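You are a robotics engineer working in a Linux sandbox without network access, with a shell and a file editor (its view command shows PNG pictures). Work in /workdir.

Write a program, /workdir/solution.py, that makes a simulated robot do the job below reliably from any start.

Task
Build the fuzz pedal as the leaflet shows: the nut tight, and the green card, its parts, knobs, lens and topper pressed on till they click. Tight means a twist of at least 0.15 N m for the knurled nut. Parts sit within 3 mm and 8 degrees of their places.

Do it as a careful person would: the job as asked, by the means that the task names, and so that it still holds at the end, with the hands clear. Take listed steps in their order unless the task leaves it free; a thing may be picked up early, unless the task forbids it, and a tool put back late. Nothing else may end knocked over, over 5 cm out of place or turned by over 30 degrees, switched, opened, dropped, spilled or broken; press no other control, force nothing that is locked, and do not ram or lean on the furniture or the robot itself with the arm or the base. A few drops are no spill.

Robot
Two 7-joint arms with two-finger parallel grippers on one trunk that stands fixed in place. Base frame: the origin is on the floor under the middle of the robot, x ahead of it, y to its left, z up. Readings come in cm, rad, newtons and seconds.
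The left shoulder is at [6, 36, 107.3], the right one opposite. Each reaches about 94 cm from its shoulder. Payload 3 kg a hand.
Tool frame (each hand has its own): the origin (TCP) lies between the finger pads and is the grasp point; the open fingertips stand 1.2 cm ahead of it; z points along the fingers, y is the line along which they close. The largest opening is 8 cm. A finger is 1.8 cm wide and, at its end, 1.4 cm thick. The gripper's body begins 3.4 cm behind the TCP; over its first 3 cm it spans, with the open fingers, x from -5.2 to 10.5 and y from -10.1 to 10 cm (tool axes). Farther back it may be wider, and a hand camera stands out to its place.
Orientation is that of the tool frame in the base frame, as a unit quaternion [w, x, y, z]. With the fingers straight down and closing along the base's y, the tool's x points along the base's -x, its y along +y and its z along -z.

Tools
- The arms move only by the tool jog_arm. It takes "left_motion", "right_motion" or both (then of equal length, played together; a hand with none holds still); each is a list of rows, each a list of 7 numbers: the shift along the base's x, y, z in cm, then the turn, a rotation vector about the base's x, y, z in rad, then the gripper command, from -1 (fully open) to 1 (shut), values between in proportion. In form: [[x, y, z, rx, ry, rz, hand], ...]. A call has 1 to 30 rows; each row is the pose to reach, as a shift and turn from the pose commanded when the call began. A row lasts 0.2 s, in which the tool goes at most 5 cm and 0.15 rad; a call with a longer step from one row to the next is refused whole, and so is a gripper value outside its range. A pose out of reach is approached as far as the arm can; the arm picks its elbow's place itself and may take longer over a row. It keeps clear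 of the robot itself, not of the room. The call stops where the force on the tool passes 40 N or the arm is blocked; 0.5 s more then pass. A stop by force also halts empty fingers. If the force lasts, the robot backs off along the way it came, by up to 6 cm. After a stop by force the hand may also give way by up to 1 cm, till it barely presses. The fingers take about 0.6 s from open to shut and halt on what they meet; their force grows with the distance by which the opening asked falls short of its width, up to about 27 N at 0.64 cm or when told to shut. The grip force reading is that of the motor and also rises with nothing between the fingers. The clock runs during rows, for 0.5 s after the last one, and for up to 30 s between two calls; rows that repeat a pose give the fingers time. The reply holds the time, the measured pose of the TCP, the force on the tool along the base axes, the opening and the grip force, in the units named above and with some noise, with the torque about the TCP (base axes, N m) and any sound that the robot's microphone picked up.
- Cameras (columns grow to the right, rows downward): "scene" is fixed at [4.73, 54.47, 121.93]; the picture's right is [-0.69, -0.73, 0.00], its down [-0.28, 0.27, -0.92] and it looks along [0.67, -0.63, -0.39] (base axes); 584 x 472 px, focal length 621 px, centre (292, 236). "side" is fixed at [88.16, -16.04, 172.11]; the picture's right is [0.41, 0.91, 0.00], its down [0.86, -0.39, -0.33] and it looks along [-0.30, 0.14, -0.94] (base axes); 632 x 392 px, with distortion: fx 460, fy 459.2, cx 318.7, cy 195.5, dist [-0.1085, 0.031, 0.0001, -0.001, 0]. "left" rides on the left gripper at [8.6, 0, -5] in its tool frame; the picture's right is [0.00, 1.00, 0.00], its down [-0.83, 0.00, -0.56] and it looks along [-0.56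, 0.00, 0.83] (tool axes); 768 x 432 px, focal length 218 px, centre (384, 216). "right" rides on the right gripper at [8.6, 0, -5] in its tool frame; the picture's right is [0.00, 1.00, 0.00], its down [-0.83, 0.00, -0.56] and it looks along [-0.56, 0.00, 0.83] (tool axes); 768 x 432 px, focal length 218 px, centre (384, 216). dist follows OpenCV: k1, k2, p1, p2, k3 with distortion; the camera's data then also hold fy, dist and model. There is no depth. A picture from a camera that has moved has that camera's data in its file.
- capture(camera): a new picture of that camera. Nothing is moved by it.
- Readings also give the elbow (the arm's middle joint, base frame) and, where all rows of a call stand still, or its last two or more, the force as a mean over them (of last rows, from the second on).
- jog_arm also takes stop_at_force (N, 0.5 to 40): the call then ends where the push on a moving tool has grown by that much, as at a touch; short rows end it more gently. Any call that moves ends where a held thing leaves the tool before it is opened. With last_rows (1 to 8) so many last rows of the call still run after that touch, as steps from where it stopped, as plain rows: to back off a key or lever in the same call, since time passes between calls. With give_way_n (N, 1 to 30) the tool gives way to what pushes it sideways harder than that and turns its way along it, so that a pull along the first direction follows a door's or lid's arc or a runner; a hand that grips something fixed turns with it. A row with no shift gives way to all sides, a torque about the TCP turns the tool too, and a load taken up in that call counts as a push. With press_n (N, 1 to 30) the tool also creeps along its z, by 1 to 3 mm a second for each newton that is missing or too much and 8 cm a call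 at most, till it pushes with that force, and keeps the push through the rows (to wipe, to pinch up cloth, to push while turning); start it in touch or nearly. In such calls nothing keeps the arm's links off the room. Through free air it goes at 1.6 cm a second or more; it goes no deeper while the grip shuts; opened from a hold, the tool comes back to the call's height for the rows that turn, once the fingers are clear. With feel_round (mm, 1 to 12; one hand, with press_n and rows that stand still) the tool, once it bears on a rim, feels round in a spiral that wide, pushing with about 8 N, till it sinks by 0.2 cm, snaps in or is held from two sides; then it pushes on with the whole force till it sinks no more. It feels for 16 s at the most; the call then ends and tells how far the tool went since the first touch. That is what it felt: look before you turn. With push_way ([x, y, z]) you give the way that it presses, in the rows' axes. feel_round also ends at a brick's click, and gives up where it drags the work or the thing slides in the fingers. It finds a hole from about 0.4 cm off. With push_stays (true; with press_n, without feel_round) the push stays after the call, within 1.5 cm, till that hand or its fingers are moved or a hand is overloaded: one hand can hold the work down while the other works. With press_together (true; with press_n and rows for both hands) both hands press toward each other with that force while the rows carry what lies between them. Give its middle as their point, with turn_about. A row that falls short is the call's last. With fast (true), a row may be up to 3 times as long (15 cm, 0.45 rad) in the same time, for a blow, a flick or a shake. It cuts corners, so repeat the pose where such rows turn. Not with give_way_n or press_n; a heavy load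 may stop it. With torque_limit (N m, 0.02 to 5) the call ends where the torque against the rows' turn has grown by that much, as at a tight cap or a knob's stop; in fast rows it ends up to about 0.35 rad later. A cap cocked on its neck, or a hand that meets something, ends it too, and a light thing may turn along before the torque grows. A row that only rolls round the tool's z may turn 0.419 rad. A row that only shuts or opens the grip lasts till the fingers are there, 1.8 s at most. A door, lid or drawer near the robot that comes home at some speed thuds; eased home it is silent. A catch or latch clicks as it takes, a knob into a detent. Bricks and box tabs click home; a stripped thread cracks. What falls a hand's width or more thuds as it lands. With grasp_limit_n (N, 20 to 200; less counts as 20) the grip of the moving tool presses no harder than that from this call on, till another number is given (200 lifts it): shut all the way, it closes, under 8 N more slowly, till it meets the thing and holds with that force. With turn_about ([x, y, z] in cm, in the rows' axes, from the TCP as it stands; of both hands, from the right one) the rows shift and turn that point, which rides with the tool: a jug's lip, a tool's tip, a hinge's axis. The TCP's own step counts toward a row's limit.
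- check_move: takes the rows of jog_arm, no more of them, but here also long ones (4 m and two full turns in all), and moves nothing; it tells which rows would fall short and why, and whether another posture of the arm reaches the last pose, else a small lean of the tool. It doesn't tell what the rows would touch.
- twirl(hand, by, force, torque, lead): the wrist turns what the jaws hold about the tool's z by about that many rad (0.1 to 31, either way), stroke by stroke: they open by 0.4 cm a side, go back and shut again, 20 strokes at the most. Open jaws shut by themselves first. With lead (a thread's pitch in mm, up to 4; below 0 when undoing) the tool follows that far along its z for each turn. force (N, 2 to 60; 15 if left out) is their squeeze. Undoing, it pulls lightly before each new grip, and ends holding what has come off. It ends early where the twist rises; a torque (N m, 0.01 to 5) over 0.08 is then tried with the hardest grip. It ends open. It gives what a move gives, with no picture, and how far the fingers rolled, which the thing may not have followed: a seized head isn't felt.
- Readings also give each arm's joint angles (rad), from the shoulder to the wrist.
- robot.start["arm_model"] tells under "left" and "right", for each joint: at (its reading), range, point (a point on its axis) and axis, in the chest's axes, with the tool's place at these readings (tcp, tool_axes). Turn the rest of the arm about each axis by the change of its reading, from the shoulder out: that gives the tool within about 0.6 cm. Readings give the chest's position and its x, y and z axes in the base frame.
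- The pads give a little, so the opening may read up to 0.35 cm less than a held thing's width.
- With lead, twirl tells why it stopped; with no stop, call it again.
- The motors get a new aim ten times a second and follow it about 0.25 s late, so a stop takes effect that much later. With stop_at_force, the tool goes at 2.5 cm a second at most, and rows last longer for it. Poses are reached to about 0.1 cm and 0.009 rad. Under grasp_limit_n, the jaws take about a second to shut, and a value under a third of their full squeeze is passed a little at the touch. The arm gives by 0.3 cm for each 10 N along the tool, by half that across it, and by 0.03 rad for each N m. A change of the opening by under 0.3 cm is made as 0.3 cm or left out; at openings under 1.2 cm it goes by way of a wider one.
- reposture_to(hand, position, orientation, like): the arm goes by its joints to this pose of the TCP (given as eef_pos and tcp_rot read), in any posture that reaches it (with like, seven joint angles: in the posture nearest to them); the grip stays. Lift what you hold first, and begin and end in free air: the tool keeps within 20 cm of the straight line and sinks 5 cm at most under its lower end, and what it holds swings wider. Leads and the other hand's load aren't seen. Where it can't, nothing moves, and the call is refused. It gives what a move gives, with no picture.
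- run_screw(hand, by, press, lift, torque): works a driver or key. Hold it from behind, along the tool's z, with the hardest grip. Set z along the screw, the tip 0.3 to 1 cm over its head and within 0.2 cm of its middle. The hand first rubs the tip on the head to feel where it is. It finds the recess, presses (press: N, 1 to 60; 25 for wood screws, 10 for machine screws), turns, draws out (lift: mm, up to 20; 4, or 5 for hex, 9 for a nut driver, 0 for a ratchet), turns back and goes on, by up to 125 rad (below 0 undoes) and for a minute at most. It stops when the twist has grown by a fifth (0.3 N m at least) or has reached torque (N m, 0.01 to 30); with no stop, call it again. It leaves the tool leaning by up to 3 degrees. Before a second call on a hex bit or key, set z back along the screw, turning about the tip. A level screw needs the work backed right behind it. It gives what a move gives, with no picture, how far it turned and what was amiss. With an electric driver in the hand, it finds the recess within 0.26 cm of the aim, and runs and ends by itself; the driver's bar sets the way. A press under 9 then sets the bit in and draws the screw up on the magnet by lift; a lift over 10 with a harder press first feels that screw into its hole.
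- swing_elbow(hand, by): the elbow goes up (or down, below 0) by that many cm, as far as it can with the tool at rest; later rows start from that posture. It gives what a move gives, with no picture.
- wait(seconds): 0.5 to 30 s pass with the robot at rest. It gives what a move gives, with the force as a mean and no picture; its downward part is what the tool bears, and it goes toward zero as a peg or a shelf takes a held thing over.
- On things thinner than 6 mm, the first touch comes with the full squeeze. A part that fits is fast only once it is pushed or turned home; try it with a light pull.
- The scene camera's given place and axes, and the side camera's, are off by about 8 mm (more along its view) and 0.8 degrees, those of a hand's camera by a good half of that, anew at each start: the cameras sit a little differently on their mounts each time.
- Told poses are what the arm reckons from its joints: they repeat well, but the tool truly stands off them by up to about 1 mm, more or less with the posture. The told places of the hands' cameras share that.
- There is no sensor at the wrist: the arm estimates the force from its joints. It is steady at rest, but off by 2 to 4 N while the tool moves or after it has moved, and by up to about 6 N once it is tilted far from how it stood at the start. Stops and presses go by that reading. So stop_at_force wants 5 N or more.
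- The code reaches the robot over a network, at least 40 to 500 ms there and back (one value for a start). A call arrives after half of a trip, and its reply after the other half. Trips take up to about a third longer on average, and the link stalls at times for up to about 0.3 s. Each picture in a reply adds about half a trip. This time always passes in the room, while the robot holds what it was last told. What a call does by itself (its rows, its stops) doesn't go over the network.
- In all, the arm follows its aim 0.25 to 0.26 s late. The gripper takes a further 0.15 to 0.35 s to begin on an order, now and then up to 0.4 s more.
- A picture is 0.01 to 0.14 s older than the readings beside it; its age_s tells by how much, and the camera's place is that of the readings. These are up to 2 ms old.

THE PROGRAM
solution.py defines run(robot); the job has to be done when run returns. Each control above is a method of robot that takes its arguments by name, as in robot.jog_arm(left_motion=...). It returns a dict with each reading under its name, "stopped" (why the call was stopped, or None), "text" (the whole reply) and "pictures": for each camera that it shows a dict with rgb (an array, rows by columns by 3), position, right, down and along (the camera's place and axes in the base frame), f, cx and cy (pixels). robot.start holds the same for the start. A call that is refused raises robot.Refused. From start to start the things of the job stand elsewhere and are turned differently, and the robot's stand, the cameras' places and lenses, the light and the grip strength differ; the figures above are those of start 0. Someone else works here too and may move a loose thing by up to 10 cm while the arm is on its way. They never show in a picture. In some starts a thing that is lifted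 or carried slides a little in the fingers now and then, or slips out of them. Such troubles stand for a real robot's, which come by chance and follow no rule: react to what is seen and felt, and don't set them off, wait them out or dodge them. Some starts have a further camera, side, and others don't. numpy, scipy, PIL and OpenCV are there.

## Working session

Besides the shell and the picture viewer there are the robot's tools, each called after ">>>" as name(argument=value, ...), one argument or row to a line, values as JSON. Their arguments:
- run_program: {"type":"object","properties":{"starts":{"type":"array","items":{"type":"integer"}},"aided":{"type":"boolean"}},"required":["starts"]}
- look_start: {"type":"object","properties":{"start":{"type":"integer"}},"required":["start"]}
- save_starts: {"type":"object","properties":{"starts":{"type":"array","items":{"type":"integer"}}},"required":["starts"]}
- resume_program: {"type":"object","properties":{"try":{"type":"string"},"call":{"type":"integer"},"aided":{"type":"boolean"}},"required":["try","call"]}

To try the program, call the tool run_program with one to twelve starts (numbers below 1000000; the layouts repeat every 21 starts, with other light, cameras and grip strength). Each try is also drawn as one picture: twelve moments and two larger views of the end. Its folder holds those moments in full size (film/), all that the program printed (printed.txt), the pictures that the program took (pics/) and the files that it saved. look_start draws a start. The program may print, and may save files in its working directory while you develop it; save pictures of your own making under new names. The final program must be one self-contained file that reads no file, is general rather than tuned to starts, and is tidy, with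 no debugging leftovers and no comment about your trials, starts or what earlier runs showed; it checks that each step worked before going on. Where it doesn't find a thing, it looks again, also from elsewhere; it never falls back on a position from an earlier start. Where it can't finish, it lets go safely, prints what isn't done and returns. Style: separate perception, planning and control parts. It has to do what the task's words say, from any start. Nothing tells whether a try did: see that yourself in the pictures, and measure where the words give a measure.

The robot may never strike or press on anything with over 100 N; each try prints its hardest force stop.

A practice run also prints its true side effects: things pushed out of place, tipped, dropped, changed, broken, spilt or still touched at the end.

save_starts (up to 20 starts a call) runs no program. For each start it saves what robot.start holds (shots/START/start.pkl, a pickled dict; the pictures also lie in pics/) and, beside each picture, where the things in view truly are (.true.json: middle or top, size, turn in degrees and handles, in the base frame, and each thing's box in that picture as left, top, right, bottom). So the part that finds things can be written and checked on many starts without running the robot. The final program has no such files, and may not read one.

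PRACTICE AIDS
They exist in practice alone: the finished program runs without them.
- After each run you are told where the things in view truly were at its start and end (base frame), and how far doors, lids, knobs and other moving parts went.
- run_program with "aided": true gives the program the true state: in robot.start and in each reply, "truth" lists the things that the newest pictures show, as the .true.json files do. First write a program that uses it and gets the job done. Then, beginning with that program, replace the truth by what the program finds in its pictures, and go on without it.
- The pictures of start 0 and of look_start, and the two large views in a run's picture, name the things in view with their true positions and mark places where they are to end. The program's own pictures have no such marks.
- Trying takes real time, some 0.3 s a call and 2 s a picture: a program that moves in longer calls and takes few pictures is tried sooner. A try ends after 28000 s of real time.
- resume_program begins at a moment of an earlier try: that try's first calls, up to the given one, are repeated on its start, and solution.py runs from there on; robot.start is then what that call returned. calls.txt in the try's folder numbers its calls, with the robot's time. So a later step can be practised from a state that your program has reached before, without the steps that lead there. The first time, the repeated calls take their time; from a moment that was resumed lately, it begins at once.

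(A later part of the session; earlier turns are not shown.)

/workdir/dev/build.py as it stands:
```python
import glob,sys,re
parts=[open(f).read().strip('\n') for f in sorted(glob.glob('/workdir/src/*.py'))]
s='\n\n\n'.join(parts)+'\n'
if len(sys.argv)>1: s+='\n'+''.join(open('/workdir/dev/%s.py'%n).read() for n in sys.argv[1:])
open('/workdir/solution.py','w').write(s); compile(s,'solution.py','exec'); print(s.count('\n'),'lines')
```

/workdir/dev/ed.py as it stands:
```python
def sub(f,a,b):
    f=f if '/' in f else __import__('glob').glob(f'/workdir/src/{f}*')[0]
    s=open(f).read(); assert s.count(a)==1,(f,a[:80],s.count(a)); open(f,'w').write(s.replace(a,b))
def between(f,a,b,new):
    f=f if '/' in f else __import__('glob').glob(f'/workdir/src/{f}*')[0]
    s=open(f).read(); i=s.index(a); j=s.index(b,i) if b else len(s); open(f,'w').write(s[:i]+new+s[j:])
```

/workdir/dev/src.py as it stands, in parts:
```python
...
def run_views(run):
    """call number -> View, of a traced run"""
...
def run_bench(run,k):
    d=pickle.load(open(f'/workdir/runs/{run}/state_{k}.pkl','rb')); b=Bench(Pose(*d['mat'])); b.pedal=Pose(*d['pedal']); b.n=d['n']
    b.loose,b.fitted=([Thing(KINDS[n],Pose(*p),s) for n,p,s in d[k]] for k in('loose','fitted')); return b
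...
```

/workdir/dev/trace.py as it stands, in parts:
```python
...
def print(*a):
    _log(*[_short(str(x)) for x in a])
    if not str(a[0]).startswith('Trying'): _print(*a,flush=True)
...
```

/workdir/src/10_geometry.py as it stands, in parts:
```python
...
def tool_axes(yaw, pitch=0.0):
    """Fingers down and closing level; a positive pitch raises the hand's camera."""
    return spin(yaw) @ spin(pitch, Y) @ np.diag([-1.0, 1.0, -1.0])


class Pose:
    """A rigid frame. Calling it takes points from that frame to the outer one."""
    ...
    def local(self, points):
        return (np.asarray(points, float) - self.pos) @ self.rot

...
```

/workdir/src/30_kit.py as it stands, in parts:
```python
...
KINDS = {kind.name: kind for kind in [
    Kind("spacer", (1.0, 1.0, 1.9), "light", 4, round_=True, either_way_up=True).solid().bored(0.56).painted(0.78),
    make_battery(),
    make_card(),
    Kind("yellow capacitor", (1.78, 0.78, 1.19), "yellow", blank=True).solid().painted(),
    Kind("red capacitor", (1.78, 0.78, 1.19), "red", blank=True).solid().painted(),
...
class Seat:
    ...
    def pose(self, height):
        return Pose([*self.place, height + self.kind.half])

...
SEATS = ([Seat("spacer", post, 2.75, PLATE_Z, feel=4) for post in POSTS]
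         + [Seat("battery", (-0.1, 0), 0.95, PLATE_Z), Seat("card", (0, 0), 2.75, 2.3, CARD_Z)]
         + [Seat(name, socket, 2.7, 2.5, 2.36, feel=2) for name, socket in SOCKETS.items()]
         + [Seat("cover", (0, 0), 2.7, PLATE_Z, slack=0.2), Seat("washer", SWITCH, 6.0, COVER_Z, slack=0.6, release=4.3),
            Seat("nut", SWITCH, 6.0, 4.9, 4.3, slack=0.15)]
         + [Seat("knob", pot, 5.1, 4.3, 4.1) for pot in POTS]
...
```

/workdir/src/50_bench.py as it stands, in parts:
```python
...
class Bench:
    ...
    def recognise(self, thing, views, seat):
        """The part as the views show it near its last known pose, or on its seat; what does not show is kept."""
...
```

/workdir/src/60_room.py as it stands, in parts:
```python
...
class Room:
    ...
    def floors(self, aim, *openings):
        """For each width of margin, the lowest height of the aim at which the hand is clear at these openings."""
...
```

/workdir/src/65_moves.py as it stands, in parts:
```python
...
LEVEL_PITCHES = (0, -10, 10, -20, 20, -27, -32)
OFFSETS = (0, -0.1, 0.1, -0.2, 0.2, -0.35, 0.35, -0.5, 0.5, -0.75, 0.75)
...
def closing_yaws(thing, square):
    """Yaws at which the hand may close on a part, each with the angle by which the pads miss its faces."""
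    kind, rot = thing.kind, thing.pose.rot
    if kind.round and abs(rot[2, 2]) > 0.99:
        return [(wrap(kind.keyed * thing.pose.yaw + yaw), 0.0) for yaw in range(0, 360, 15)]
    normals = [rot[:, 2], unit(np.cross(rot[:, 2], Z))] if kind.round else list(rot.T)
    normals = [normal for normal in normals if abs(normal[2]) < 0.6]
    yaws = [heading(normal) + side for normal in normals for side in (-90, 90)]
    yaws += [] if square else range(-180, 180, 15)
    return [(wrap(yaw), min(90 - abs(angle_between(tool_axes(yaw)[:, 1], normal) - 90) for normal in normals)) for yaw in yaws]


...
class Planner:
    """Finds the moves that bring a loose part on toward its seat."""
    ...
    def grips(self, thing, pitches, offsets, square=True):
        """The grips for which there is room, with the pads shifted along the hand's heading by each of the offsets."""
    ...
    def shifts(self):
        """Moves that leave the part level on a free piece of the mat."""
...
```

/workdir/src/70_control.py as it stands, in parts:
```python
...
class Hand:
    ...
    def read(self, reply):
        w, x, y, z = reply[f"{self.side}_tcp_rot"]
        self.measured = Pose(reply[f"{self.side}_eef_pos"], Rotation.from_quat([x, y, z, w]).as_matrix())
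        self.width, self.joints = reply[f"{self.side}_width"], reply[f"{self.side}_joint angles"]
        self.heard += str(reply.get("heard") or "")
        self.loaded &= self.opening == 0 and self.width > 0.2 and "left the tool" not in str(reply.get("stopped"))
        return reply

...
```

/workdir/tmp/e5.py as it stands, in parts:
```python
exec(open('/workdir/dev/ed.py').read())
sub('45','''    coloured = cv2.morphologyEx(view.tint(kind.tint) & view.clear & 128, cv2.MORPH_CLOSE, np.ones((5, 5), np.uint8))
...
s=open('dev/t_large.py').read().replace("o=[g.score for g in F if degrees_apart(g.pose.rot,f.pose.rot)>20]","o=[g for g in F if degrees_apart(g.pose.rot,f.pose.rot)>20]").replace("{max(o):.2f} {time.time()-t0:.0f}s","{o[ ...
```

>>> run_program(
  starts=[85,86,87,92,95,96,99,100],
  aided=true,
)

```text
start 85: the program ran to its end; ended at 394 s after 223 calls; force stops 0; side effects: none; picture: runs/035_start85/film.png
truly, at the start (base frame, cm): pedal battery middle [71.1, 18.6, 76.9], turned -95.0 degrees; board spacer middle [53.1, 9.2, 75.9], turned -169.0 degrees; board spacer middle [54.9, 18.6, 76.9], turned 160.0 degrees; board spacer middle [73.1, 11.2, 76.9], turned -137.0 degrees; board spacer middle [57.1, 27.0, 75.9], turned 141.0 degrees; pedal cover middle [62.2, -4.3, 77.8], turned -90.0 degrees; switch washer middle [70.0, -33.5, 77.0], turned -90.0 degrees; pedal circuit card middle [64.2, 7.2, 78.8], turned -90.0 degrees; chip middle [53.8, -30.0, 76.4], turned -46.0 degrees; film capacitor middle [64.4, -20.5, 76.6], turned -90.0 degrees; film capacitor middle [76.0, -25.9, 75.6], turned 7.0 degrees; knurled nut middle [58.3, -44.2, 76.4], turned 13.0 degrees; pedal knob middle [57.3, -36.0, 76.7], turned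 53.0 degrees; pedal knob middle [52.3, -39.3, 75.7], turned 28.0 degrees; pedal knob middle [52.3, -19.9, 75.7], turned -121.0 degrees; lamp lens middle [64.7, -43.5, 76.5], turned 122.0 degrees
truly, at the end (base frame, cm): pedal battery middle [71.1, 18.6, 76.9], turned -95.0 degrees; board spacer middle [69.8, -14.0, 77.2], turned -168.0 degrees; board spacer middle [58.6, -14.0, 77.2], turned 159.0 degrees; board spacer middle [69.8, -10.1, 77.2], turned -138.0 degrees; board spacer middle [58.6, -10.1, 77.2], turned 141.0 degrees; pedal cover middle [62.2, -4.3, 77.8], turned -90.0 degrees; switch washer middle [70.0, -33.5, 77.0], turned -90.0 degrees; pedal circuit card middle [64.2, -12.1, 80.1], turned -90.0 degrees; chip middle [53.8, -30.0, 76.4], turned -46.0 degrees; film capacitor middle [64.4, -20.5, 76.6], turned -90.0 degrees; film capacitor middle [76.0, -25.9, 75.6], turned 7.0 degrees; knurled nut middle [58.3, -44.2, 76.4], turned 13.0 degrees; pedal knob middle [57.3, -36.0, 76.7], turned 53.0 degrees; pedal knob middle [52.3, -39.3, 75.7], turned 28.0 degrees; pedal knob middle [52.3, -19.9, 75.7], turned -121.0 degrees; lamp lens middle [64.7, -43.5, 76.5], turned 122.0 degrees
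The pedal is built.

start 86: the program ran to its end; ended at 409 s after 208 calls; force stops 0; side effects: none; picture: runs/035_start86/film.png
truly, at the start (base frame, cm): pedal battery middle [62.6, 30.5, 76.9], turned -147.0 degrees; board spacer middle [58.2, 23.2, 76.9], turned -163.0 degrees; board spacer middle [65.4, 15.4, 75.9], turned 17.0 degrees; board spacer middle [44.2, 32.0, 75.9], turned -14.0 degrees; board spacer middle [47.5, 30.4, 76.9], turned 28.0 degrees; pedal cover middle [54.2, 8.8, 77.8], turned -90.0 degrees; switch washer middle [60.0, -23.5, 77.0], turned -90.0 degrees; pedal circuit card middle [54.2, 17.2, 78.8], turned -90.0 degrees; chip middle [64.3, -26.6, 76.4], turned 51.0 degrees; film capacitor middle [62.7, -30.4, 76.4], turned 158.0 degrees; film capacitor middle [57.5, -32.1, 76.4], turned 166.0 degrees; knurled nut middle [52.2, -28.4, 76.4], turned 71.0 degrees; pedal knob middle [60.0, -17.0, 76.7], turned -90.0 degrees; pedal knob middle [42.6, -15.5, 75.7], turned -20.0 degrees; pedal knob middle [41.6, -12.5, 75.9], turned -78.0 degrees; lamp lens middle [65.9, -12.1, 75.6], turned -92.0 degrees
truly, at the end (base frame, cm): pedal battery middle [62.6, 30.5, 76.9], turned -147.0 degrees; board spacer middle [59.8, 0.0, 77.2], turned -159.0 degrees; board spacer middle [59.9, -4.0, 77.2], turned -46.0 degrees; board spacer middle [48.7, 0.0, 77.2], turned -14.0 degrees; board spacer middle [48.7, -4.1, 77.2], turned 26.0 degrees; pedal cover middle [54.2, 8.8, 77.8], turned -90.0 degrees; switch washer middle [60.0, -23.5, 77.0], turned -90.0 degrees; pedal circuit card middle [54.2, -2.0, 80.1], turned -90.0 degrees; chip middle [64.3, -26.6, 76.4], turned 51.0 degrees; film capacitor middle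 [62.7, -30.4, 76.4], turned 158.0 degrees; film capacitor middle [57.5, -32.1, 76.4], turned 166.0 degrees; knurled nut middle [52.2, -28.4, 76.4], turned 71.0 degrees; pedal knob middle [60.0, -17.0, 76.7], turned -90.0 degrees; pedal knob middle [42.6, -15.5, 75.7], turned -20.0 degrees; pedal knob middle [41.6, -12.5, 75.9], turned -78.0 degrees; lamp lens middle [65.9, -12.1, 75.6], turned -92.0 degrees
The pedal is built.

start 87: the program ran to its end; ended at 493 s after 241 calls; force stops 0; side effects: none; picture: runs/035_start87/film.png
truly, at the start (base frame, cm): pedal battery middle [72.5, 18.0, 75.9], turned -12.0 degrees; board spacer middle [56.4, 28.2, 75.9], turned -35.0 degrees; board spacer middle [65.5, 27.9, 75.9], turned -61.0 degrees; board spacer middle [50.4, 25.0, 76.9], turned -99.0 degrees; board spacer middle [52.6, 31.6, 75.9], turned -110.0 degrees; pedal cover middle [59.2, 3.8, 77.8], turned -90.0 degrees; switch washer middle [65.0, -28.5, 77.0], turned -90.0 degrees; pedal circuit card middle [59.2, 12.2, 78.8], turned -90.0 degrees; chip middle [65.4, -15.5, 77.0], turned -90.0 degrees; film capacitor middle [50.1, -36.7, 76.4], turned -128.0 degrees; film capacitor middle [56.7, -38.9, 76.4], turned 38.0 degrees; knurled nut middle [59.2, -28.5, 76.4], turned -90.0 degrees; pedal knob middle [64.1, -34.7, 76.7], turned -142.0 degrees; pedal knob middle [58.4, -34.7, 76.7], turned 85.0 degrees; pedal knob middle [51.4, -31.1, 76.7], turned 24.0 degrees; lamp lens middle [68.0, -36.8, 76.5], turned -167.0 degrees
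truly, at the end (base frame, cm): pedal battery middle [72.5, 18.0, 75.9], turned -12.0 degrees; board spacer middle [53.6, -9.0, 77.2], turned -31.0 degrees; board spacer middle [64.8, -9.1, 77.2], turned -97.0 degrees; board spacer middle [53.6, -5.1, 77.2], turned -111.0 degrees; pedal cover middle [59.2, 3.4, 77.8], turned -91.0 degrees; switch washer middle [65.0, -28.5, 77.0], turned -90.0 degrees; pedal circuit card middle [59.2, -7.0, 80.1], turned -90.0 degrees; chip middle [65.4, -15.5, 77.0], turned -90.0 degrees; film capacitor middle [50.1, -36.7, 76.4], turned -127.0 degrees; film capacitor middle [56.7, -38.9, 76.4], turned 38.0 degrees; knurled nut middle [59.2, -28.5, 76.4], turned -90.0 degrees; pedal knob middle [64.1, -34.7, 76.7], turned -142.0 degrees; pedal knob middle [58.4, -34.7, 76.7], turned 85.0 degrees; pedal knob middle [51.4, -31.1, 76.7], turned 24.0 degrees; lamp lens middle [68.0, -36.8, 76.5], turned -167.0 degrees; switch topper middle [47.8, -24.2, 76.0], turned 100.0 degrees
The pedal is built.

start 92: the program ran to its end; ended at 501 s after 276 calls; force stops 0; side effects: none; picture: runs/035_start92/film.png
truly, at the start (base frame, cm): pedal battery middle [70.6, 2.4, 76.6], turned 63.0 degrees; board spacer middle [55.1, 26.9, 75.9], turned -84.0 degrees; board spacer middle [49.8, 12.7, 76.9], turned -2.0 degrees; board spacer middle [59.0, 12.7, 76.9], turned -107.0 degrees; board spacer middle [72.8, 15.6, 75.9], turned 104.0 degrees; pedal cover middle [59.2, -1.2, 77.8], turned -90.0 degrees; switch washer middle [65.0, -33.5, 77.0], turned -90.0 degrees; pedal circuit card middle [59.2, 7.2, 78.8], turned -90.0 degrees; chip middle [54.1, -40.8, 76.4], turned -111.0 degrees; film capacitor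 middle [47.0, -20.5, 75.4], turned -11.0 degrees; film capacitor middle [46.4, -13.9, 75.4], turned -35.0 degrees; knurled nut middle [47.8, -31.4, 75.9], turned 130.0 degrees; pedal knob middle [55.8, -37.4, 76.7], turned -94.0 degrees; pedal knob middle [47.5, -26.2, 76.1], turned -138.0 degrees; pedal knob middle [53.4, -27.0, 76.7], turned -90.0 degrees; lamp lens middle [69.0, -36.3, 76.5], turned -72.0 degrees
truly, at the end (base frame, cm): pedal battery middle [70.6, 2.4, 76.6], turned 63.0 degrees; board spacer middle [53.6, -10.0, 77.2], turned -85.0 degrees; board spacer middle [64.8, -14.1, 77.2], turned -94.0 degrees; board spacer middle [53.6, -14.0, 77.2], turned 110.0 degrees; pedal cover middle [59.2, -1.1, 77.8], turned -90.0 degrees; switch washer middle [65.0, -33.5, 77.0], turned -90.0 degrees; pedal circuit card middle [59.2, -12.0, 80.1], turned -90.0 degrees; chip middle [54.1, -40.8, 76.4], turned -111.0 degrees; film capacitor middle [47.0, -20.5, 75.4], turned -11.0 degrees; film capacitor middle [46.4, -13.9, 75.4], turned -35.0 degrees; knurled nut middle [47.8, -31.4, 75.9], turned 130.0 degrees; pedal knob middle [55.8, -37.4, 76.7], turned -94.0 degrees; pedal knob middle [47.5, -26.2, 76.1], turned -139.0 degrees; pedal knob middle [53.4, -27.0, 76.7], turned -90.0 degrees; lamp lens middle [69.0, -36.3, 76.5], turned -72.0 degrees; switch topper middle [65.2, -39.6, 76.5], turned -19.0 degrees
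The pedal is built.

start 95: the program ran to its end; ended at 423 s after 235 calls; force stops 0; side effects: none; picture: runs/035_start95/film.png
truly, at the start (base frame, cm): pedal battery middle [56.0, 28.1, 76.9], turned -17.0 degrees; board spacer middle [61.3, 32.4, 75.9], turned 119.0 degrees; board spacer middle [44.2, 19.3, 76.9], turned -149.0 degrees; board spacer middle [61.2, 21.6, 76.9], turned 64.0 degrees; board spacer middle [52.3, 36.1, 75.9], turned 30.0 degrees; pedal cover middle [54.2, 8.8, 77.8], turned -90.0 degrees; switch washer middle [60.0, -23.5, 77.0], turned -90.0 degrees; pedal circuit card middle [54.2, 17.2, 78.8], turned -90.0 degrees; chip middle [55.9, -26.7, 76.4], turned 77.0 degrees; film capacitor middle [42.5, -24.4, 75.4], turned 46.0 degrees; film capacitor middle [46.8, -32.3, 76.4], turned -96.0 degrees; knurled nut middle [62.3, -33.1, 76.4], turned 1.0 degrees; pedal knob middle [64.3, -26.1, 76.7], turned 104.0 degrees; pedal knob middle [54.2, -17.0, 76.7], turned -90.0 degrees; pedal knob middle [57.7, -33.7, 76.7], turned -62.0 degrees; lamp lens middle [51.3, -30.8, 76.5], turned 12.0 degrees
truly, at the end (base frame, cm): pedal battery middle [56.0, 28.1, 76.9], turned -17.0 degrees; board spacer middle [48.6, -4.1, 77.2], turned 161.0 degrees; board spacer middle [59.8, -4.0, 77.2], turned -147.0 degrees; board spacer middle [59.7, 0.0, 77.2], turned 95.0 degrees; board spacer middle [48.6, 0.0, 77.2], turned 30.0 degrees; pedal cover middle [54.1, -2.1, 78.2], turned -90.0 degrees; switch washer middle [60.0, -23.5, 77.0], turned -90.0 degrees; pedal circuit card middle [54.2, -2.0, 80.1], turned -90.0 degrees; chip middle [55.9, -26.7, 76.4], turned 77.0 degrees; film capacitor middle [42.5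, -24.4, 75.4], turned 46.0 degrees; film capacitor middle [46.8, -32.3, 76.4], turned -96.0 degrees; knurled nut middle [62.3, -33.1, 76.4], turned 1.0 degrees; pedal knob middle [64.3, -26.1, 76.7], turned 104.0 degrees; pedal knob middle [54.2, -17.0, 76.7], turned -90.0 degrees; pedal knob middle [57.7, -33.7, 76.7], turned -62.0 degrees; lamp lens middle [51.3, -30.8, 76.5], turned 12.0 degrees
The pedal is built.

start 96: the program ran to its end; ended at 479 s after 253 calls; force stops 0; side effects: none; picture: runs/035_start96/film.png
truly, at the start (base frame, cm): pedal battery middle [59.9, 44.7, 75.9], turned 23.0 degrees; board spacer middle [59.3, 26.8, 76.9], turned 146.0 degrees; board spacer middle [68.5, 37.5, 76.9], turned -74.0 degrees; board spacer middle [72.0, 32.2, 76.9], turned 170.0 degrees; board spacer middle [82.2, 28.7, 75.9], turned 55.0 degrees; pedal cover middle [69.2, 18.8, 77.8], turned -90.0 degrees; switch washer middle [75.0, -13.5, 77.0], turned -90.0 degrees; pedal circuit card middle [69.2, 27.2, 78.8], turned -90.0 degrees; chip middle [59.0, -1.9, 76.4], turned -48.0 degrees; film capacitor middle [81.5, -5.8, 75.9], turned 18.0 degrees; film capacitor middle [59.4, -9.4, 76.4], turned -1.0 degrees; knurled nut middle [71.9, -19.6, 76.4], turned -149.0 degrees; pedal knob middle [62.8, -23.4, 76.7], turned -115.0 degrees; pedal knob middle [63.8, -19.4, 76.7], turned 80.0 degrees; pedal knob middle [63.4, -7.0, 76.7], turned -90.0 degrees; lamp lens middle [57.5, 6.3, 75.5], turned -83.0 degrees
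truly, at the end (base frame, cm): pedal battery middle [59.9, 44.7, 75.9], turned 23.0 degrees; board spacer middle [74.8, 5.9, 77.2], turned 147.0 degrees; board spacer middle [63.6, 9.9, 77.2], turned -22.0 degrees; board spacer middle [74.8, 9.9, 77.2], turned -149.0 degrees; board spacer middle [63.7, 5.9, 77.2], turned 54.0 degrees; pedal cover middle [69.2, 8.0, 78.2], turned -90.0 degrees; switch washer middle [75.0, -13.5, 77.0], turned -90.0 degrees; pedal circuit card middle [69.2, 7.9, 80.1], turned -90.0 degrees; chip middle [59.0, -1.9, 76.4], turned -48.0 degrees; film capacitor middle [81.5, -5.8, 75.9], turned 18.0 degrees; film capacitor middle [59.4, -9.4, 76.4], turned -1.0 degrees; knurled nut middle [71.9, -19.6, 76.4], turned -149.0 degrees; pedal knob middle [62.8, -23.4, 76.7], turned -115.0 degrees; pedal knob middle [63.8, -19.4, 76.7], turned 80.0 degrees; pedal knob middle [63.4, -7.0, 76.7], turned -90.0 degrees; lamp lens middle [57.5, 6.3, 75.5], turned -83.0 degrees
The pedal is built.

start 99: the program ran to its end; ended at 815 s after 464 calls; force stops 0; side effects: none; picture: runs/035_start99/film.png
truly, at the start (base frame, cm): pedal battery middle [44.0, 11.7, 76.9], turned -99.0 degrees; board spacer middle [53.6, 17.9, 76.9], turned 20.0 degrees; board spacer middle [66.6, 20.1, 75.9], turned 68.0 degrees; board spacer middle [54.7, 32.7, 75.9], turned -57.0 degrees; board spacer middle [62.0, 25.0, 76.9], turned 154.0 degrees; pedal cover middle [54.2, 3.8, 77.8], turned -90.0 degrees; switch washer middle [60.0, -28.5, 77.0], turned -90.0 degrees; pedal circuit card middle [54.2, 12.2, 78.8], turned -90.0 degrees; chip middle [67.5, -24.0, 75.4], turned -168.0 degrees; film capacitor middle [56.8, -35.4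, 76.4], turned 98.0 degrees; film capacitor middle [42.6, -27.3, 75.4], turned -33.0 degrees; knurled nut middle [42.7, -20.1, 75.9], turned -33.0 degrees; pedal knob middle [50.8, -30.7, 76.7], turned 173.0 degrees; pedal knob middle [64.3, -7.4, 76.7], turned 85.0 degrees; pedal knob middle [63.3, -38.3, 76.7], turned -71.0 degrees; lamp lens middle [42.4, -35.6, 75.5], turned -76.0 degrees
truly, at the end (base frame, cm): pedal battery middle [44.0, 11.7, 76.9], turned -99.0 degrees; board spacer middle [59.8, -8.9, 77.2], turned 49.0 degrees; board spacer middle [59.8, -5.0, 77.2], turned 69.0 degrees; board spacer middle [48.6, -5.0, 77.2], turned -61.0 degrees; board spacer middle [48.6, -9.0, 77.2], turned 155.0 degrees; pedal cover middle [54.1, -5.1, 79.8], turned -82.0 degrees; switch washer middle [60.0, -28.5, 77.0], turned -90.0 degrees; pedal circuit card middle [54.2, -7.0, 80.1], turned -90.0 degrees; chip middle [67.5, -24.0, 75.4], turned -168.0 degrees; film capacitor middle [56.8, -35.4, 76.4], turned 98.0 degrees; film capacitor middle [42.6, -27.3, 75.4], turned -33.0 degrees; knurled nut middle [42.7, -20.1, 75.9], turned -33.0 degrees; pedal knob middle [50.8, -30.7, 76.7], turned 173.0 degrees; pedal knob middle [64.3, -7.4, 76.7], turned 85.0 degrees; pedal knob middle [63.3, -38.3, 76.7], turned -71.0 degrees; lamp lens middle [42.4, -35.6, 75.5], turned -76.0 degrees
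Stopped: the cover would not go on. Not done: cover.

start 100: the program ran to its end; ended at 595 s after 291 calls; force stops 0; side effects: none; picture: runs/035_start100/film.png
truly, at the start (base frame, cm): pedal battery middle [51.3, 44.9, 75.9], turned 172.0 degrees; board spacer middle [59.3, 32.6, 76.9], turned -119.0 degrees; board spacer middle [61.4, 35.2, 75.9], turned 173.0 degrees; board spacer middle [58.7, 28.3, 76.9], turned -68.0 degrees; board spacer middle [62.0, 39.4, 75.5], turned 95.0 degrees; pedal cover middle [43.0, 18.8, 77.8], turned -94.0 degrees; switch washer middle [55.0, -13.5, 77.0], turned -90.0 degrees; pedal circuit card middle [49.2, 27.2, 78.8], turned -90.0 degrees; chip middle [58.8, 8.6, 76.4], turned -107.0 degrees; film capacitor middle [49.4, -0.5, 76.6], turned -90.0 degrees; film capacitor middle [37.8, 6.5, 75.4], turned -176.0 degrees; knurled nut middle [52.6, -18.1, 76.4], turned 71.0 degrees; pedal knob middle [42.7, -21.9, 76.7], turned 15.0 degrees; pedal knob middle [50.1, -24.4, 76.7], turned -100.0 degrees; pedal knob middle [36.5, -10.3, 75.9], turned 92.0 degrees; lamp lens middle [38.0, -16.7, 75.5], turned -94.0 degrees
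truly, at the end (base frame, cm): pedal battery middle [51.3, 44.9, 75.9], turned 172.0 degrees; board spacer middle [54.8, 10.0, 77.2], turned -119.0 degrees; board spacer middle [43.6, 6.0, 77.2], turned 157.0 degrees; board spacer middle [54.8, 6.0, 77.2], turned -54.0 degrees; board spacer middle [43.6, 10.0, 77.2], turned 89.0 degrees; pedal cover middle [49.2, 8.0, 78.2], turned -90.0 degrees; switch washer middle [55.0, -13.5, 77.0], turned -90.0 degrees; pedal circuit card middle [49.2, 8.0, 80.1], turned -90.0 degrees; chip middle [58.8, 8.6, 76.4], turned -107.0 degrees; film capacitor middle [49.4, -0.5, 76.6], turned -90.0 degrees; film capacitor middle [37.8, 6.5, 75.4], turned -176.0 degrees; knurled nut middle [52.6, -18.1, 76.4], turned 71.0 degrees; pedal knob middle [42.7, -21.9, 76.7], turned 15.0 degrees; pedal knob middle [50.1, -24.4, 76.7], turned -100.0 degrees; pedal knob middle [36.5, -10.3, 75.9], turned 92.0 degrees; lamp lens middle [38.0, -16.7, 75.5], turned -94.0 degrees
The pedal is built.
```

```bash
cd /workdir; for s in 85 86 87 92 95 96 100; do echo == $s; sed -n '/DROPPED/,$p' runs/035_start$s/trace.txt | grep -v "straighten\|  ->" | cut -c1-150 | head -24; done; echo == 99; sed -n '/DROPPED/,$p' runs/035_start99/trace.txt | grep -v "straighten\|  ->" | cut -c1-150 | head -24
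```

```text
== 85
[159] DROPPED {'kind': 'card', 'd': 1, 'seats': ['spacer', 'card']}
[159] Trying again: dropped on purpose.
[169]  NOT card (-0.01,13.77,5.51) yaw0 t0 s-0.21 v2  TRUE d[-0.2, 1.9, -3.1] y4 t14
[176]  see card (-0.10,16.14,0.48) yaw4 t17 s0.42 v1  TRUE d[-0.1, -0.5, 1.9] y4 t14
[185]  MAT r c3.2 d0.67 p0.0 w1.21 (-4.34,14.76,3.47)y92p0 > (-4.20,18.83,4.00)y88p14  TRUE d[-0.0, -0.5, 1.7] y4 t14
[190]   let go (-0.09,19.27,0.90)
[196]  see card (-0.12,19.17,0.99) yaw-0 t0 s0.71 v1  TRUE d[-0.0, -0.0, 1.8] y0 t0
[201]  FIT r c0.0 d0.78 p0.0 w5.00 (-0.12,19.17,1.44)y-0p0 > (0.00,0.00,2.83)y-0p0  TRUE d[0.0, -0.0, 1.8] y0 t0
[206]   load w4.9  TRUE d[0.1, -0.1, 1.9] y0 t1
[208]     jog 7 (0.04,0.00,3.14) F [-1.0, -1.0, 2.0] w4.9  touch   
[209]     jog feel (-0.12,-0.05,2.81) F [1.0, -1.0, 2.0] w4.9  sank/held [' [-0.16, -0.09, 0.03]']  
[209]   let go (-0.12,-0.05,2.28)
[218]  see card (-0.08,-0.04,2.39) yaw0 t0 s0.88 v2  TRUE d[-0.1, -0.1, 1.8] y0 t0
[222]   push 20 proud 0.01 snap
[222] The pedal is built.
[223] END cpu77 t394 mem328
== 86
[158] DROPPED {'kind': 'card', 'd': 2.5, 'seats': ['spacer', 'card']}
[158] Trying again: dropped on purpose.
[168]  see card (-0.16,12.16,3.79) yaw1 t0 s0.60 v2  TRUE d[-0.0, -0.1, 1.8] y1 t0
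[172]  MAT l c3.0 d0.67 p0.0 w1.20 (-4.05,11.92,6.69)y-30p0 > (-3.86,19.03,3.89)y-31p0  TRUE d[-0.0, -0.0, 1.8] y1 t0
[177]   let go (-0.01,19.17,0.91)
[183]  see card (0.04,19.18,0.99) yaw-0 t0 s0.66 v1  TRUE d[-0.0, 0.0, 1.8] y0 t0
[187]  FIT l c2.1 d0.40 p0.8 w5.00 (0.76,19.18,1.81)y-0p0 > (0.75,0.00,3.21)y0p0  TRUE d[-0.0, 0.0, 1.8] y0 t0
[192]   load w4.9  TRUE d[0.1, 0.1, 1.8] y0 t0
[194]     jog 7 (0.70,0.00,3.30) F [1.0, 0.0, -0.0] w4.9  touch   
[194]   let go (-0.05,0.00,2.40)
[203]  see card (0.08,-0.06,2.38) yaw-0 t0 s0.78 v2  TRUE d[-0.0, 0.0, 1.8] y0 t0
[207]   push 20 proud 0.00 snap
[207] The pedal is built.
[208] END cpu95 t409 mem328
== 87
[169] DROPPED {'kind': 'card', 'd': 4, 'seats': ['spacer', 'card']}
[169] Trying again: dropped on purpose.
[183]  see card (0.03,14.21,2.12) yaw-1 t61 s0.39 v3  TRUE d[0.1, 1.6, 1.0] y-1 t61
[187]  MAT l c4.5 d0.82 p0.0 w1.21 (-4.12,16.75,3.79)y-91p0 > (4.29,18.88,4.40)y89p51  TRUE d[0.1, 1.6, 1.0] y-1 t61
[191] Trying again: the fingers missed the card.
[198]  see card (0.09,14.25,2.13) yaw-0 t61 s0.55 v1  TRUE d[0.0, 1.6, 1.0] y-1 t60
[202]  MAT l c4.5 d0.83 p0.0 w1.21 (-4.10,17.00,3.71)y-90p-10 > (4.29,19.30,4.18)y91p51  TRUE d[0.0, 1.6, 0.9] y-1 t60
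[208]   let go (0.13,19.26,0.96)
[214]  see card (0.13,19.27,0.97) yaw-180 t0 s0.90 v1  TRUE d[-0.0, -0.0, 1.8] y-180 t0
[218]  FIT l c2.1 d0.63 p1.2 w5.00 (0.13,19.27,1.56)y0p0 > (0.00,0.00,2.98)y-180p0  TRUE d[-0.0, -0.0, 1.8] y-180 t0
[224]   load w4.93  TRUE d[-0.1, 0.1, 1.9] y0 t0
[226]     jog 7 (0.01,0.01,2.99) F [-1.0, 2.0, 1.0] w4.93  touch   
[226]   let go (0.02,0.01,2.31)
[236]  see card (-0.07,-0.06,2.37) yaw0 t0 s0.99 v2  TRUE d[-0.0, -0.1, 1.8] y0 t0
[240]   push 20 proud 0.00 snap
[240] The pedal is built.
[241] END cpu80 t493 mem319
== 92
[219] DROPPED {'kind': 'card', 'd': 12.5, 'seats': ['spacer', 'card']}
[219] Trying again: dropped on purpose.
[233]  see card (0.01,5.84,1.53) yaw-0 t35 s0.70 v3  TRUE d[0.0, -1.1, 1.5] y0 t35
[237]  MAT l c3.4 d0.76 p0.0 w1.21 (-4.22,3.93,3.96)y-91p0 > (-4.21,18.88,4.22)y-91p-32  TRUE d[0.0, -1.1, 1.5] y0 t35
[242]   let go (-0.01,19.17,1.05)
[250]  see card (-0.06,19.04,0.96) yaw0 t0 s0.63 v1  TRUE d[0.0, -0.0, 1.8] y0 t0
[254]  FIT l c1.8 d0.42 p0.8 w5.00 (-0.06,19.04,1.76)y0p0 > (0.00,0.00,3.19)y0p0  TRUE d[0.0, -0.0, 1.8] y0 t0
[259]   load w4.9  TRUE d[-0.0, 0.0, 1.8] y0 t0
[261]     jog 7 (0.06,-0.01,3.21) F [1.0, 0.0, 0.0] w4.9  touch   
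[261]   let go (0.06,-0.01,2.32)
[271]  see card (-0.00,-0.02,2.34) yaw-0 t0 s0.76 v2  TRUE d[0.1, -0.0, 1.9] y0 t0
[274]     jog 20 (-0.91,-0.05,3.83) F [-4.0, 4.0, 17.0] w2.01 snap None   
[275]   push 20 proud -0.09 snap
[275] The pedal is built.
[276] END cpu86 t501 mem341
== 95
[198] DROPPED {'kind': 'cover', 'd': 3, 'seats': ['spacer', 'card', 'cover']}
[198] Trying again: dropped on purpose.
[212]  see cover (0.22,6.06,2.01) yaw-0 t3 s1.07 v3  TRUE d[-0.1, -0.0, -0.0] y0 t3
[216]  FIT l c1.1 d0.59 p0.1 w5.96 (0.18,6.05,4.02)y-0p0 > (0.00,0.00,4.16)y-0p0  TRUE d[-0.0, -0.0, -0.0] y0 t3
[221]   load w5.78  TRUE d[0.0, -0.1, -0.0] y0 t3
[223]     jog 7 (0.02,-0.03,6.29) F [-1.0, -0.0, -1.0] w5.78  touch   
[224]     jog feel (-0.09,-0.04,4.08) F [-1.0, -1.0, 0.0] w5.78  sank/held [' [-0.12, 0.03, -2.17]']  
[224]   let go (-0.07,-0.00,0.22)
[233]  see cover (-0.05,-0.03,2.15) yaw0 t0 s0.70 v2  TRUE d[-0.0, -0.0, 0.0] y0 t0
[233] The pedal is built.
[235] END cpu64 t423 mem332
== 96
[201] DROPPED {'kind': 'cover', 'd': 4, 'seats': ['spacer', 'card', 'cover']}
[201] Trying again: dropped on purpose.
[215]  see cover (0.12,5.62,2.24) yaw-0 t7 s0.80 v3  TRUE d[0.0, 0.0, -0.0] y0 t8
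[219]  MAT l c4.8 d0.12 p1.5 w6.21 (0.39,5.62,3.98)y0p10 > (0.35,10.50,3.95)y-0p10  TRUE d[0.0, 0.0, -0.0] y0 t8
[224]   let go (0.09,10.49,0.34)
[232]  see cover (0.10,10.13,1.83) yaw0 t0 s0.88 v2  TRUE d[0.1, -0.0, -0.0] y0 t0
[236]  FIT l c0.0 d0.61 p0.0 w5.80 (0.09,10.13,2.28)y0p0 > (0.00,0.00,2.60)y0p0  TRUE d[0.1, -0.0, -0.0] y0 t0
[241]   load w5.78  TRUE d[-0.0, -0.1, -0.0] y0 t0
[243]     jog 7 (0.07,-0.03,2.63) F [2.0, -1.0, 0.0] w5.78  touch   
[243]   let go (0.07,-0.03,0.33)
[252]  see cover (-0.08,0.03,2.15) yaw0 t1 s0.67 v2  TRUE d[0.0, 0.0, 0.0] y0 t0
[252] The pedal is built.
[253] END cpu71 t479 mem374
== 100
[236] DROPPED {'kind': 'cover', 'd': 9.5, 'seats': ['spacer', 'card', 'cover']}
[236] Trying again: dropped on purpose.
[252]  see cover (-0.69,1.34,4.20) yaw0 t29 s0.66 v3  TRUE d[0.0, -0.0, 0.0] y-4 t29
[256]  MAT r c2.8 d0.63 p1.4 w6.89 (-0.64,1.32,4.74)y-0p0 > (-1.41,-15.00,3.57)y2p8  TRUE d[-0.0, -0.0, -0.0] y-4 t29
[261]   let go (-1.49,-15.03,1.18)
[269]  see cover (-1.43,-15.93,1.87) yaw3 t0 s1.02 v2  TRUE d[-0.1, 0.0, -0.1] y3 t0
[273]  FIT r c0.1 d0.61 p0.0 w5.80 (-1.44,-15.92,2.32)y3p0 > (0.00,0.00,2.60)y0p0  TRUE d[-0.0, 0.0, -0.1] y3 t0
[278]   load w5.79  TRUE d[-0.1, 0.0, 0.0] y0 t0
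[280]     jog 7 (0.06,0.02,2.60) F [0.0, -1.0, 0.0] w5.79  touch   
[280]   let go (0.06,0.02,0.30)
[289]  see cover (-0.04,-0.03,2.18) yaw-1 t1 s0.63 v2  TRUE d[-0.0, 0.1, 0.0] y0 t0
[289] The pedal is built.
[291] END cpu87 t595 mem380
== 99
[201] DROPPED {'kind': 'cover', 'd': 8, 'seats': ['spacer', 'card', 'cover']}
[201] Trying again: dropped on purpose.
[215]  see cover (-0.03,1.95,3.84) yaw5 t37 s0.63 v3  TRUE d[-0.1, -0.1, -0.0] y8 t38
[215] Trying again: the cover cannot be taken where it lies.
[225]  see cover (-0.05,1.91,3.81) yaw5 t38 s0.96 v2  TRUE d[-0.0, 0.0, -0.0] y8 t38
[225] Trying again: the cover cannot be taken where it lies.
[236]  see cover (-0.08,1.93,3.80) yaw5 t38 s0.99 v2  TRUE d[-0.0, -0.0, 0.0] y8 t38
[236] Trying again: the cover cannot be taken where it lies.
[247]  see cover (-0.06,1.91,3.81) yaw5 t38 s0.95 v2  TRUE d[-0.0, -0.0, -0.0] y8 t38
[247] Trying again: the cover cannot be taken where it lies.
[258]  see cover (-0.06,1.93,3.78) yaw5 t38 s0.98 v2  TRUE d[-0.0, -0.0, 0.0] y8 t38
[258] Trying again: the cover cannot be taken where it lies.
[269]  see cover (-0.06,1.91,3.78) yaw5 t38 s0.99 v2  TRUE d[-0.0, -0.0, 0.0] y8 t38
[269] Trying again: the cover cannot be taken where it lies.
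[280]  see cover (-0.06,1.92,3.79) yaw5 t38 s0.98 v2  TRUE d[-0.0, -0.0, 0.0] y8 t38
[280] Trying again: the cover cannot be taken where it lies.
[291]  see cover (-0.08,1.93,3.80) yaw5 t37 s0.94 v2  TRUE d[-0.0, -0.0, 0.0] y8 t38
[291] Trying again: the cover cannot be taken where it lies.
[302]  see cover (-0.06,1.93,3.80) yaw5 t37 s0.98 v2  TRUE d[-0.0, -0.0, 0.0] y8 t38
[302] Trying again: the cover cannot be taken where it lies.
[313]  see cover (-0.05,1.93,3.80) yaw5 t38 s0.98 v2  TRUE d[-0.0, -0.0, 0.0] y8 t38
[313] Trying again: the cover cannot be taken where it lies.
[324]  see cover (-0.08,1.93,3.78) yaw5 t38 s0.98 v2  TRUE d[-0.0, -0.0, 0.0] y8 t38
[324] Trying again: the cover cannot be taken where it lies.
```

```bash
cd /workdir && cat > /tmp/c.py <<'EOF'
__name__='x'
exec(open('/workdir/dev/t_plan.py').read())
for run,st,sl in (('035_start99',5,slice(-2,None)),('032_start97','drop',slice(-5,-2))):
    V=run_views(run); B=run_bench(run,st); k=KINDS['cover']; th=[t for t in B.loose if t.kind is k][0]; seat=[s for s in SEATS if s.kind is k][0]
    vs=[V[n] for n in V.list[sl]]; th.pose=Pose(B.pedal([0,2.5,4]))
    f=B.recognise(th,vs,seat); th.pose=f.pose; print(B.pedal.local(f.pose.pos),f.pose.tilt,f.score,f.pose.rot)
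    P=Planner(B,th,seat,'left')
    for yaw,missed in closing_yaws(th,False):
        sk=th.pose(k.skin); ac=sk@tool_axes(yaw)[:,1]
        if np.ptp(ac)<7.6:
            c=sk[ac>ac.max()-.3],sk[ac<ac.min()+.3]
            print(round(yaw),round(missed),np.ptp(ac).round(2),[(B.pedal.local(x).min(0).round(1),B.pedal.local(x).max(0).round(1)) for x in c])
            aim=np.array([*th.pose.pos,yaw,0]); print('  floors',P.room.floors(aim,np.ptp(ac),np.ptp(ac)+.6)-76)
    G=list(P.grips(th,LEVEL_PITCHES,OFFSETS,square=False)); print(len(G),len(P.shifts()) if 0 else '')
EOF
python3 /tmp/c.py
```

```text
[-0.117  1.888  3.786] 37.50955674760407 0.8995048752840518 [[ 0.995 -0.103 -0.017]
 [ 0.092  0.788  0.609]
 [-0.05  -0.607  0.793]]
0 
[0.22  4.265 3.478] 49.4308048731124 0.7897181720937758 [[ 0.989  0.112  0.099]
 [-0.148  0.641  0.753]
 [ 0.021 -0.759  0.65 ]]
0 
```

```bash
cd /workdir && cat > /tmp/e.py <<'EOF'
exec(open('/workdir/dev/ed.py').read())
sub('65',"    yaws += [] if square else range(-180, 180, 15)\n","    yaws += [] if square else thing.pose.yaw + np.arange(-180, 180, 15)\n".replace("yaws += [] if square else thing.pose.yaw + np.arange(-180, 180, 15)","yaws += [] if square else [thing.pose.yaw + yaw for yaw in range(-180, 180, 15)]"))
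EOF
python3 /tmp/e.py; sed -i 's/G=list.*/m=next(P.moves(),None); print(m and show(B,m))/' /tmp/c.py; python3 /tmp/c.py
```

```text
[-0.117  1.888  3.786] 37.50955674760407 0.8995048752840518 [[ 0.995 -0.103 -0.017]
 [ 0.092  0.788  0.609]
 [-0.05  -0.607  0.793]]
-175 90 6.85 [(array([-6.3, -2.1,  3.8]), array([ 6.7, -0.9,  4.4])), (array([-6.9,  4.7,  3.2]), array([6. , 5.9, 3.8]))]
  floors [4.02 4.02 4.02]
5 90 6.85 [(array([-6.9,  4.7,  3.2]), array([6. , 5.9, 3.8])), (array([-6.3, -2.1,  3.8]), array([ 6.7, -0.9,  4.4]))]
  floors [4.02 4.02 4.02]
mat l c7.0 d0.42 p4.5 w6.9+1.1 h(0.00,0.45) (-0.1,1.9,4.24 5 0)>(-0.0,-15.0,3.79 -1 -2)
[0.22  4.265 3.478] 49.4308048731124 0.7897181720937758 [[ 0.989  0.112  0.099]
 [-0.148  0.641  0.753]
 [ 0.021 -0.759  0.65 ]]
171 90 6.58 [(array([-6.7,  0.1,  4.3]), array([6.1, 2. , 4.6])), (array([-5.7,  6.6,  2.3]), array([7.2, 8.5, 2.6]))]
  floors [6.22 6.22 6.22]
-9 90 6.58 [(array([-5.7,  6.6,  2.3]), array([7.2, 8.5, 2.6])), (array([-6.7,  0.1,  4.3]), array([6.1, 2. , 4.6]))]
  floors [6.22 6.22 6.22]
None
```

```bash
cd /workdir && rm -rf keep/src_035 && cp -r src keep/src_035 && python3 dev/build.py trace
```

```text
2197 lines
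```

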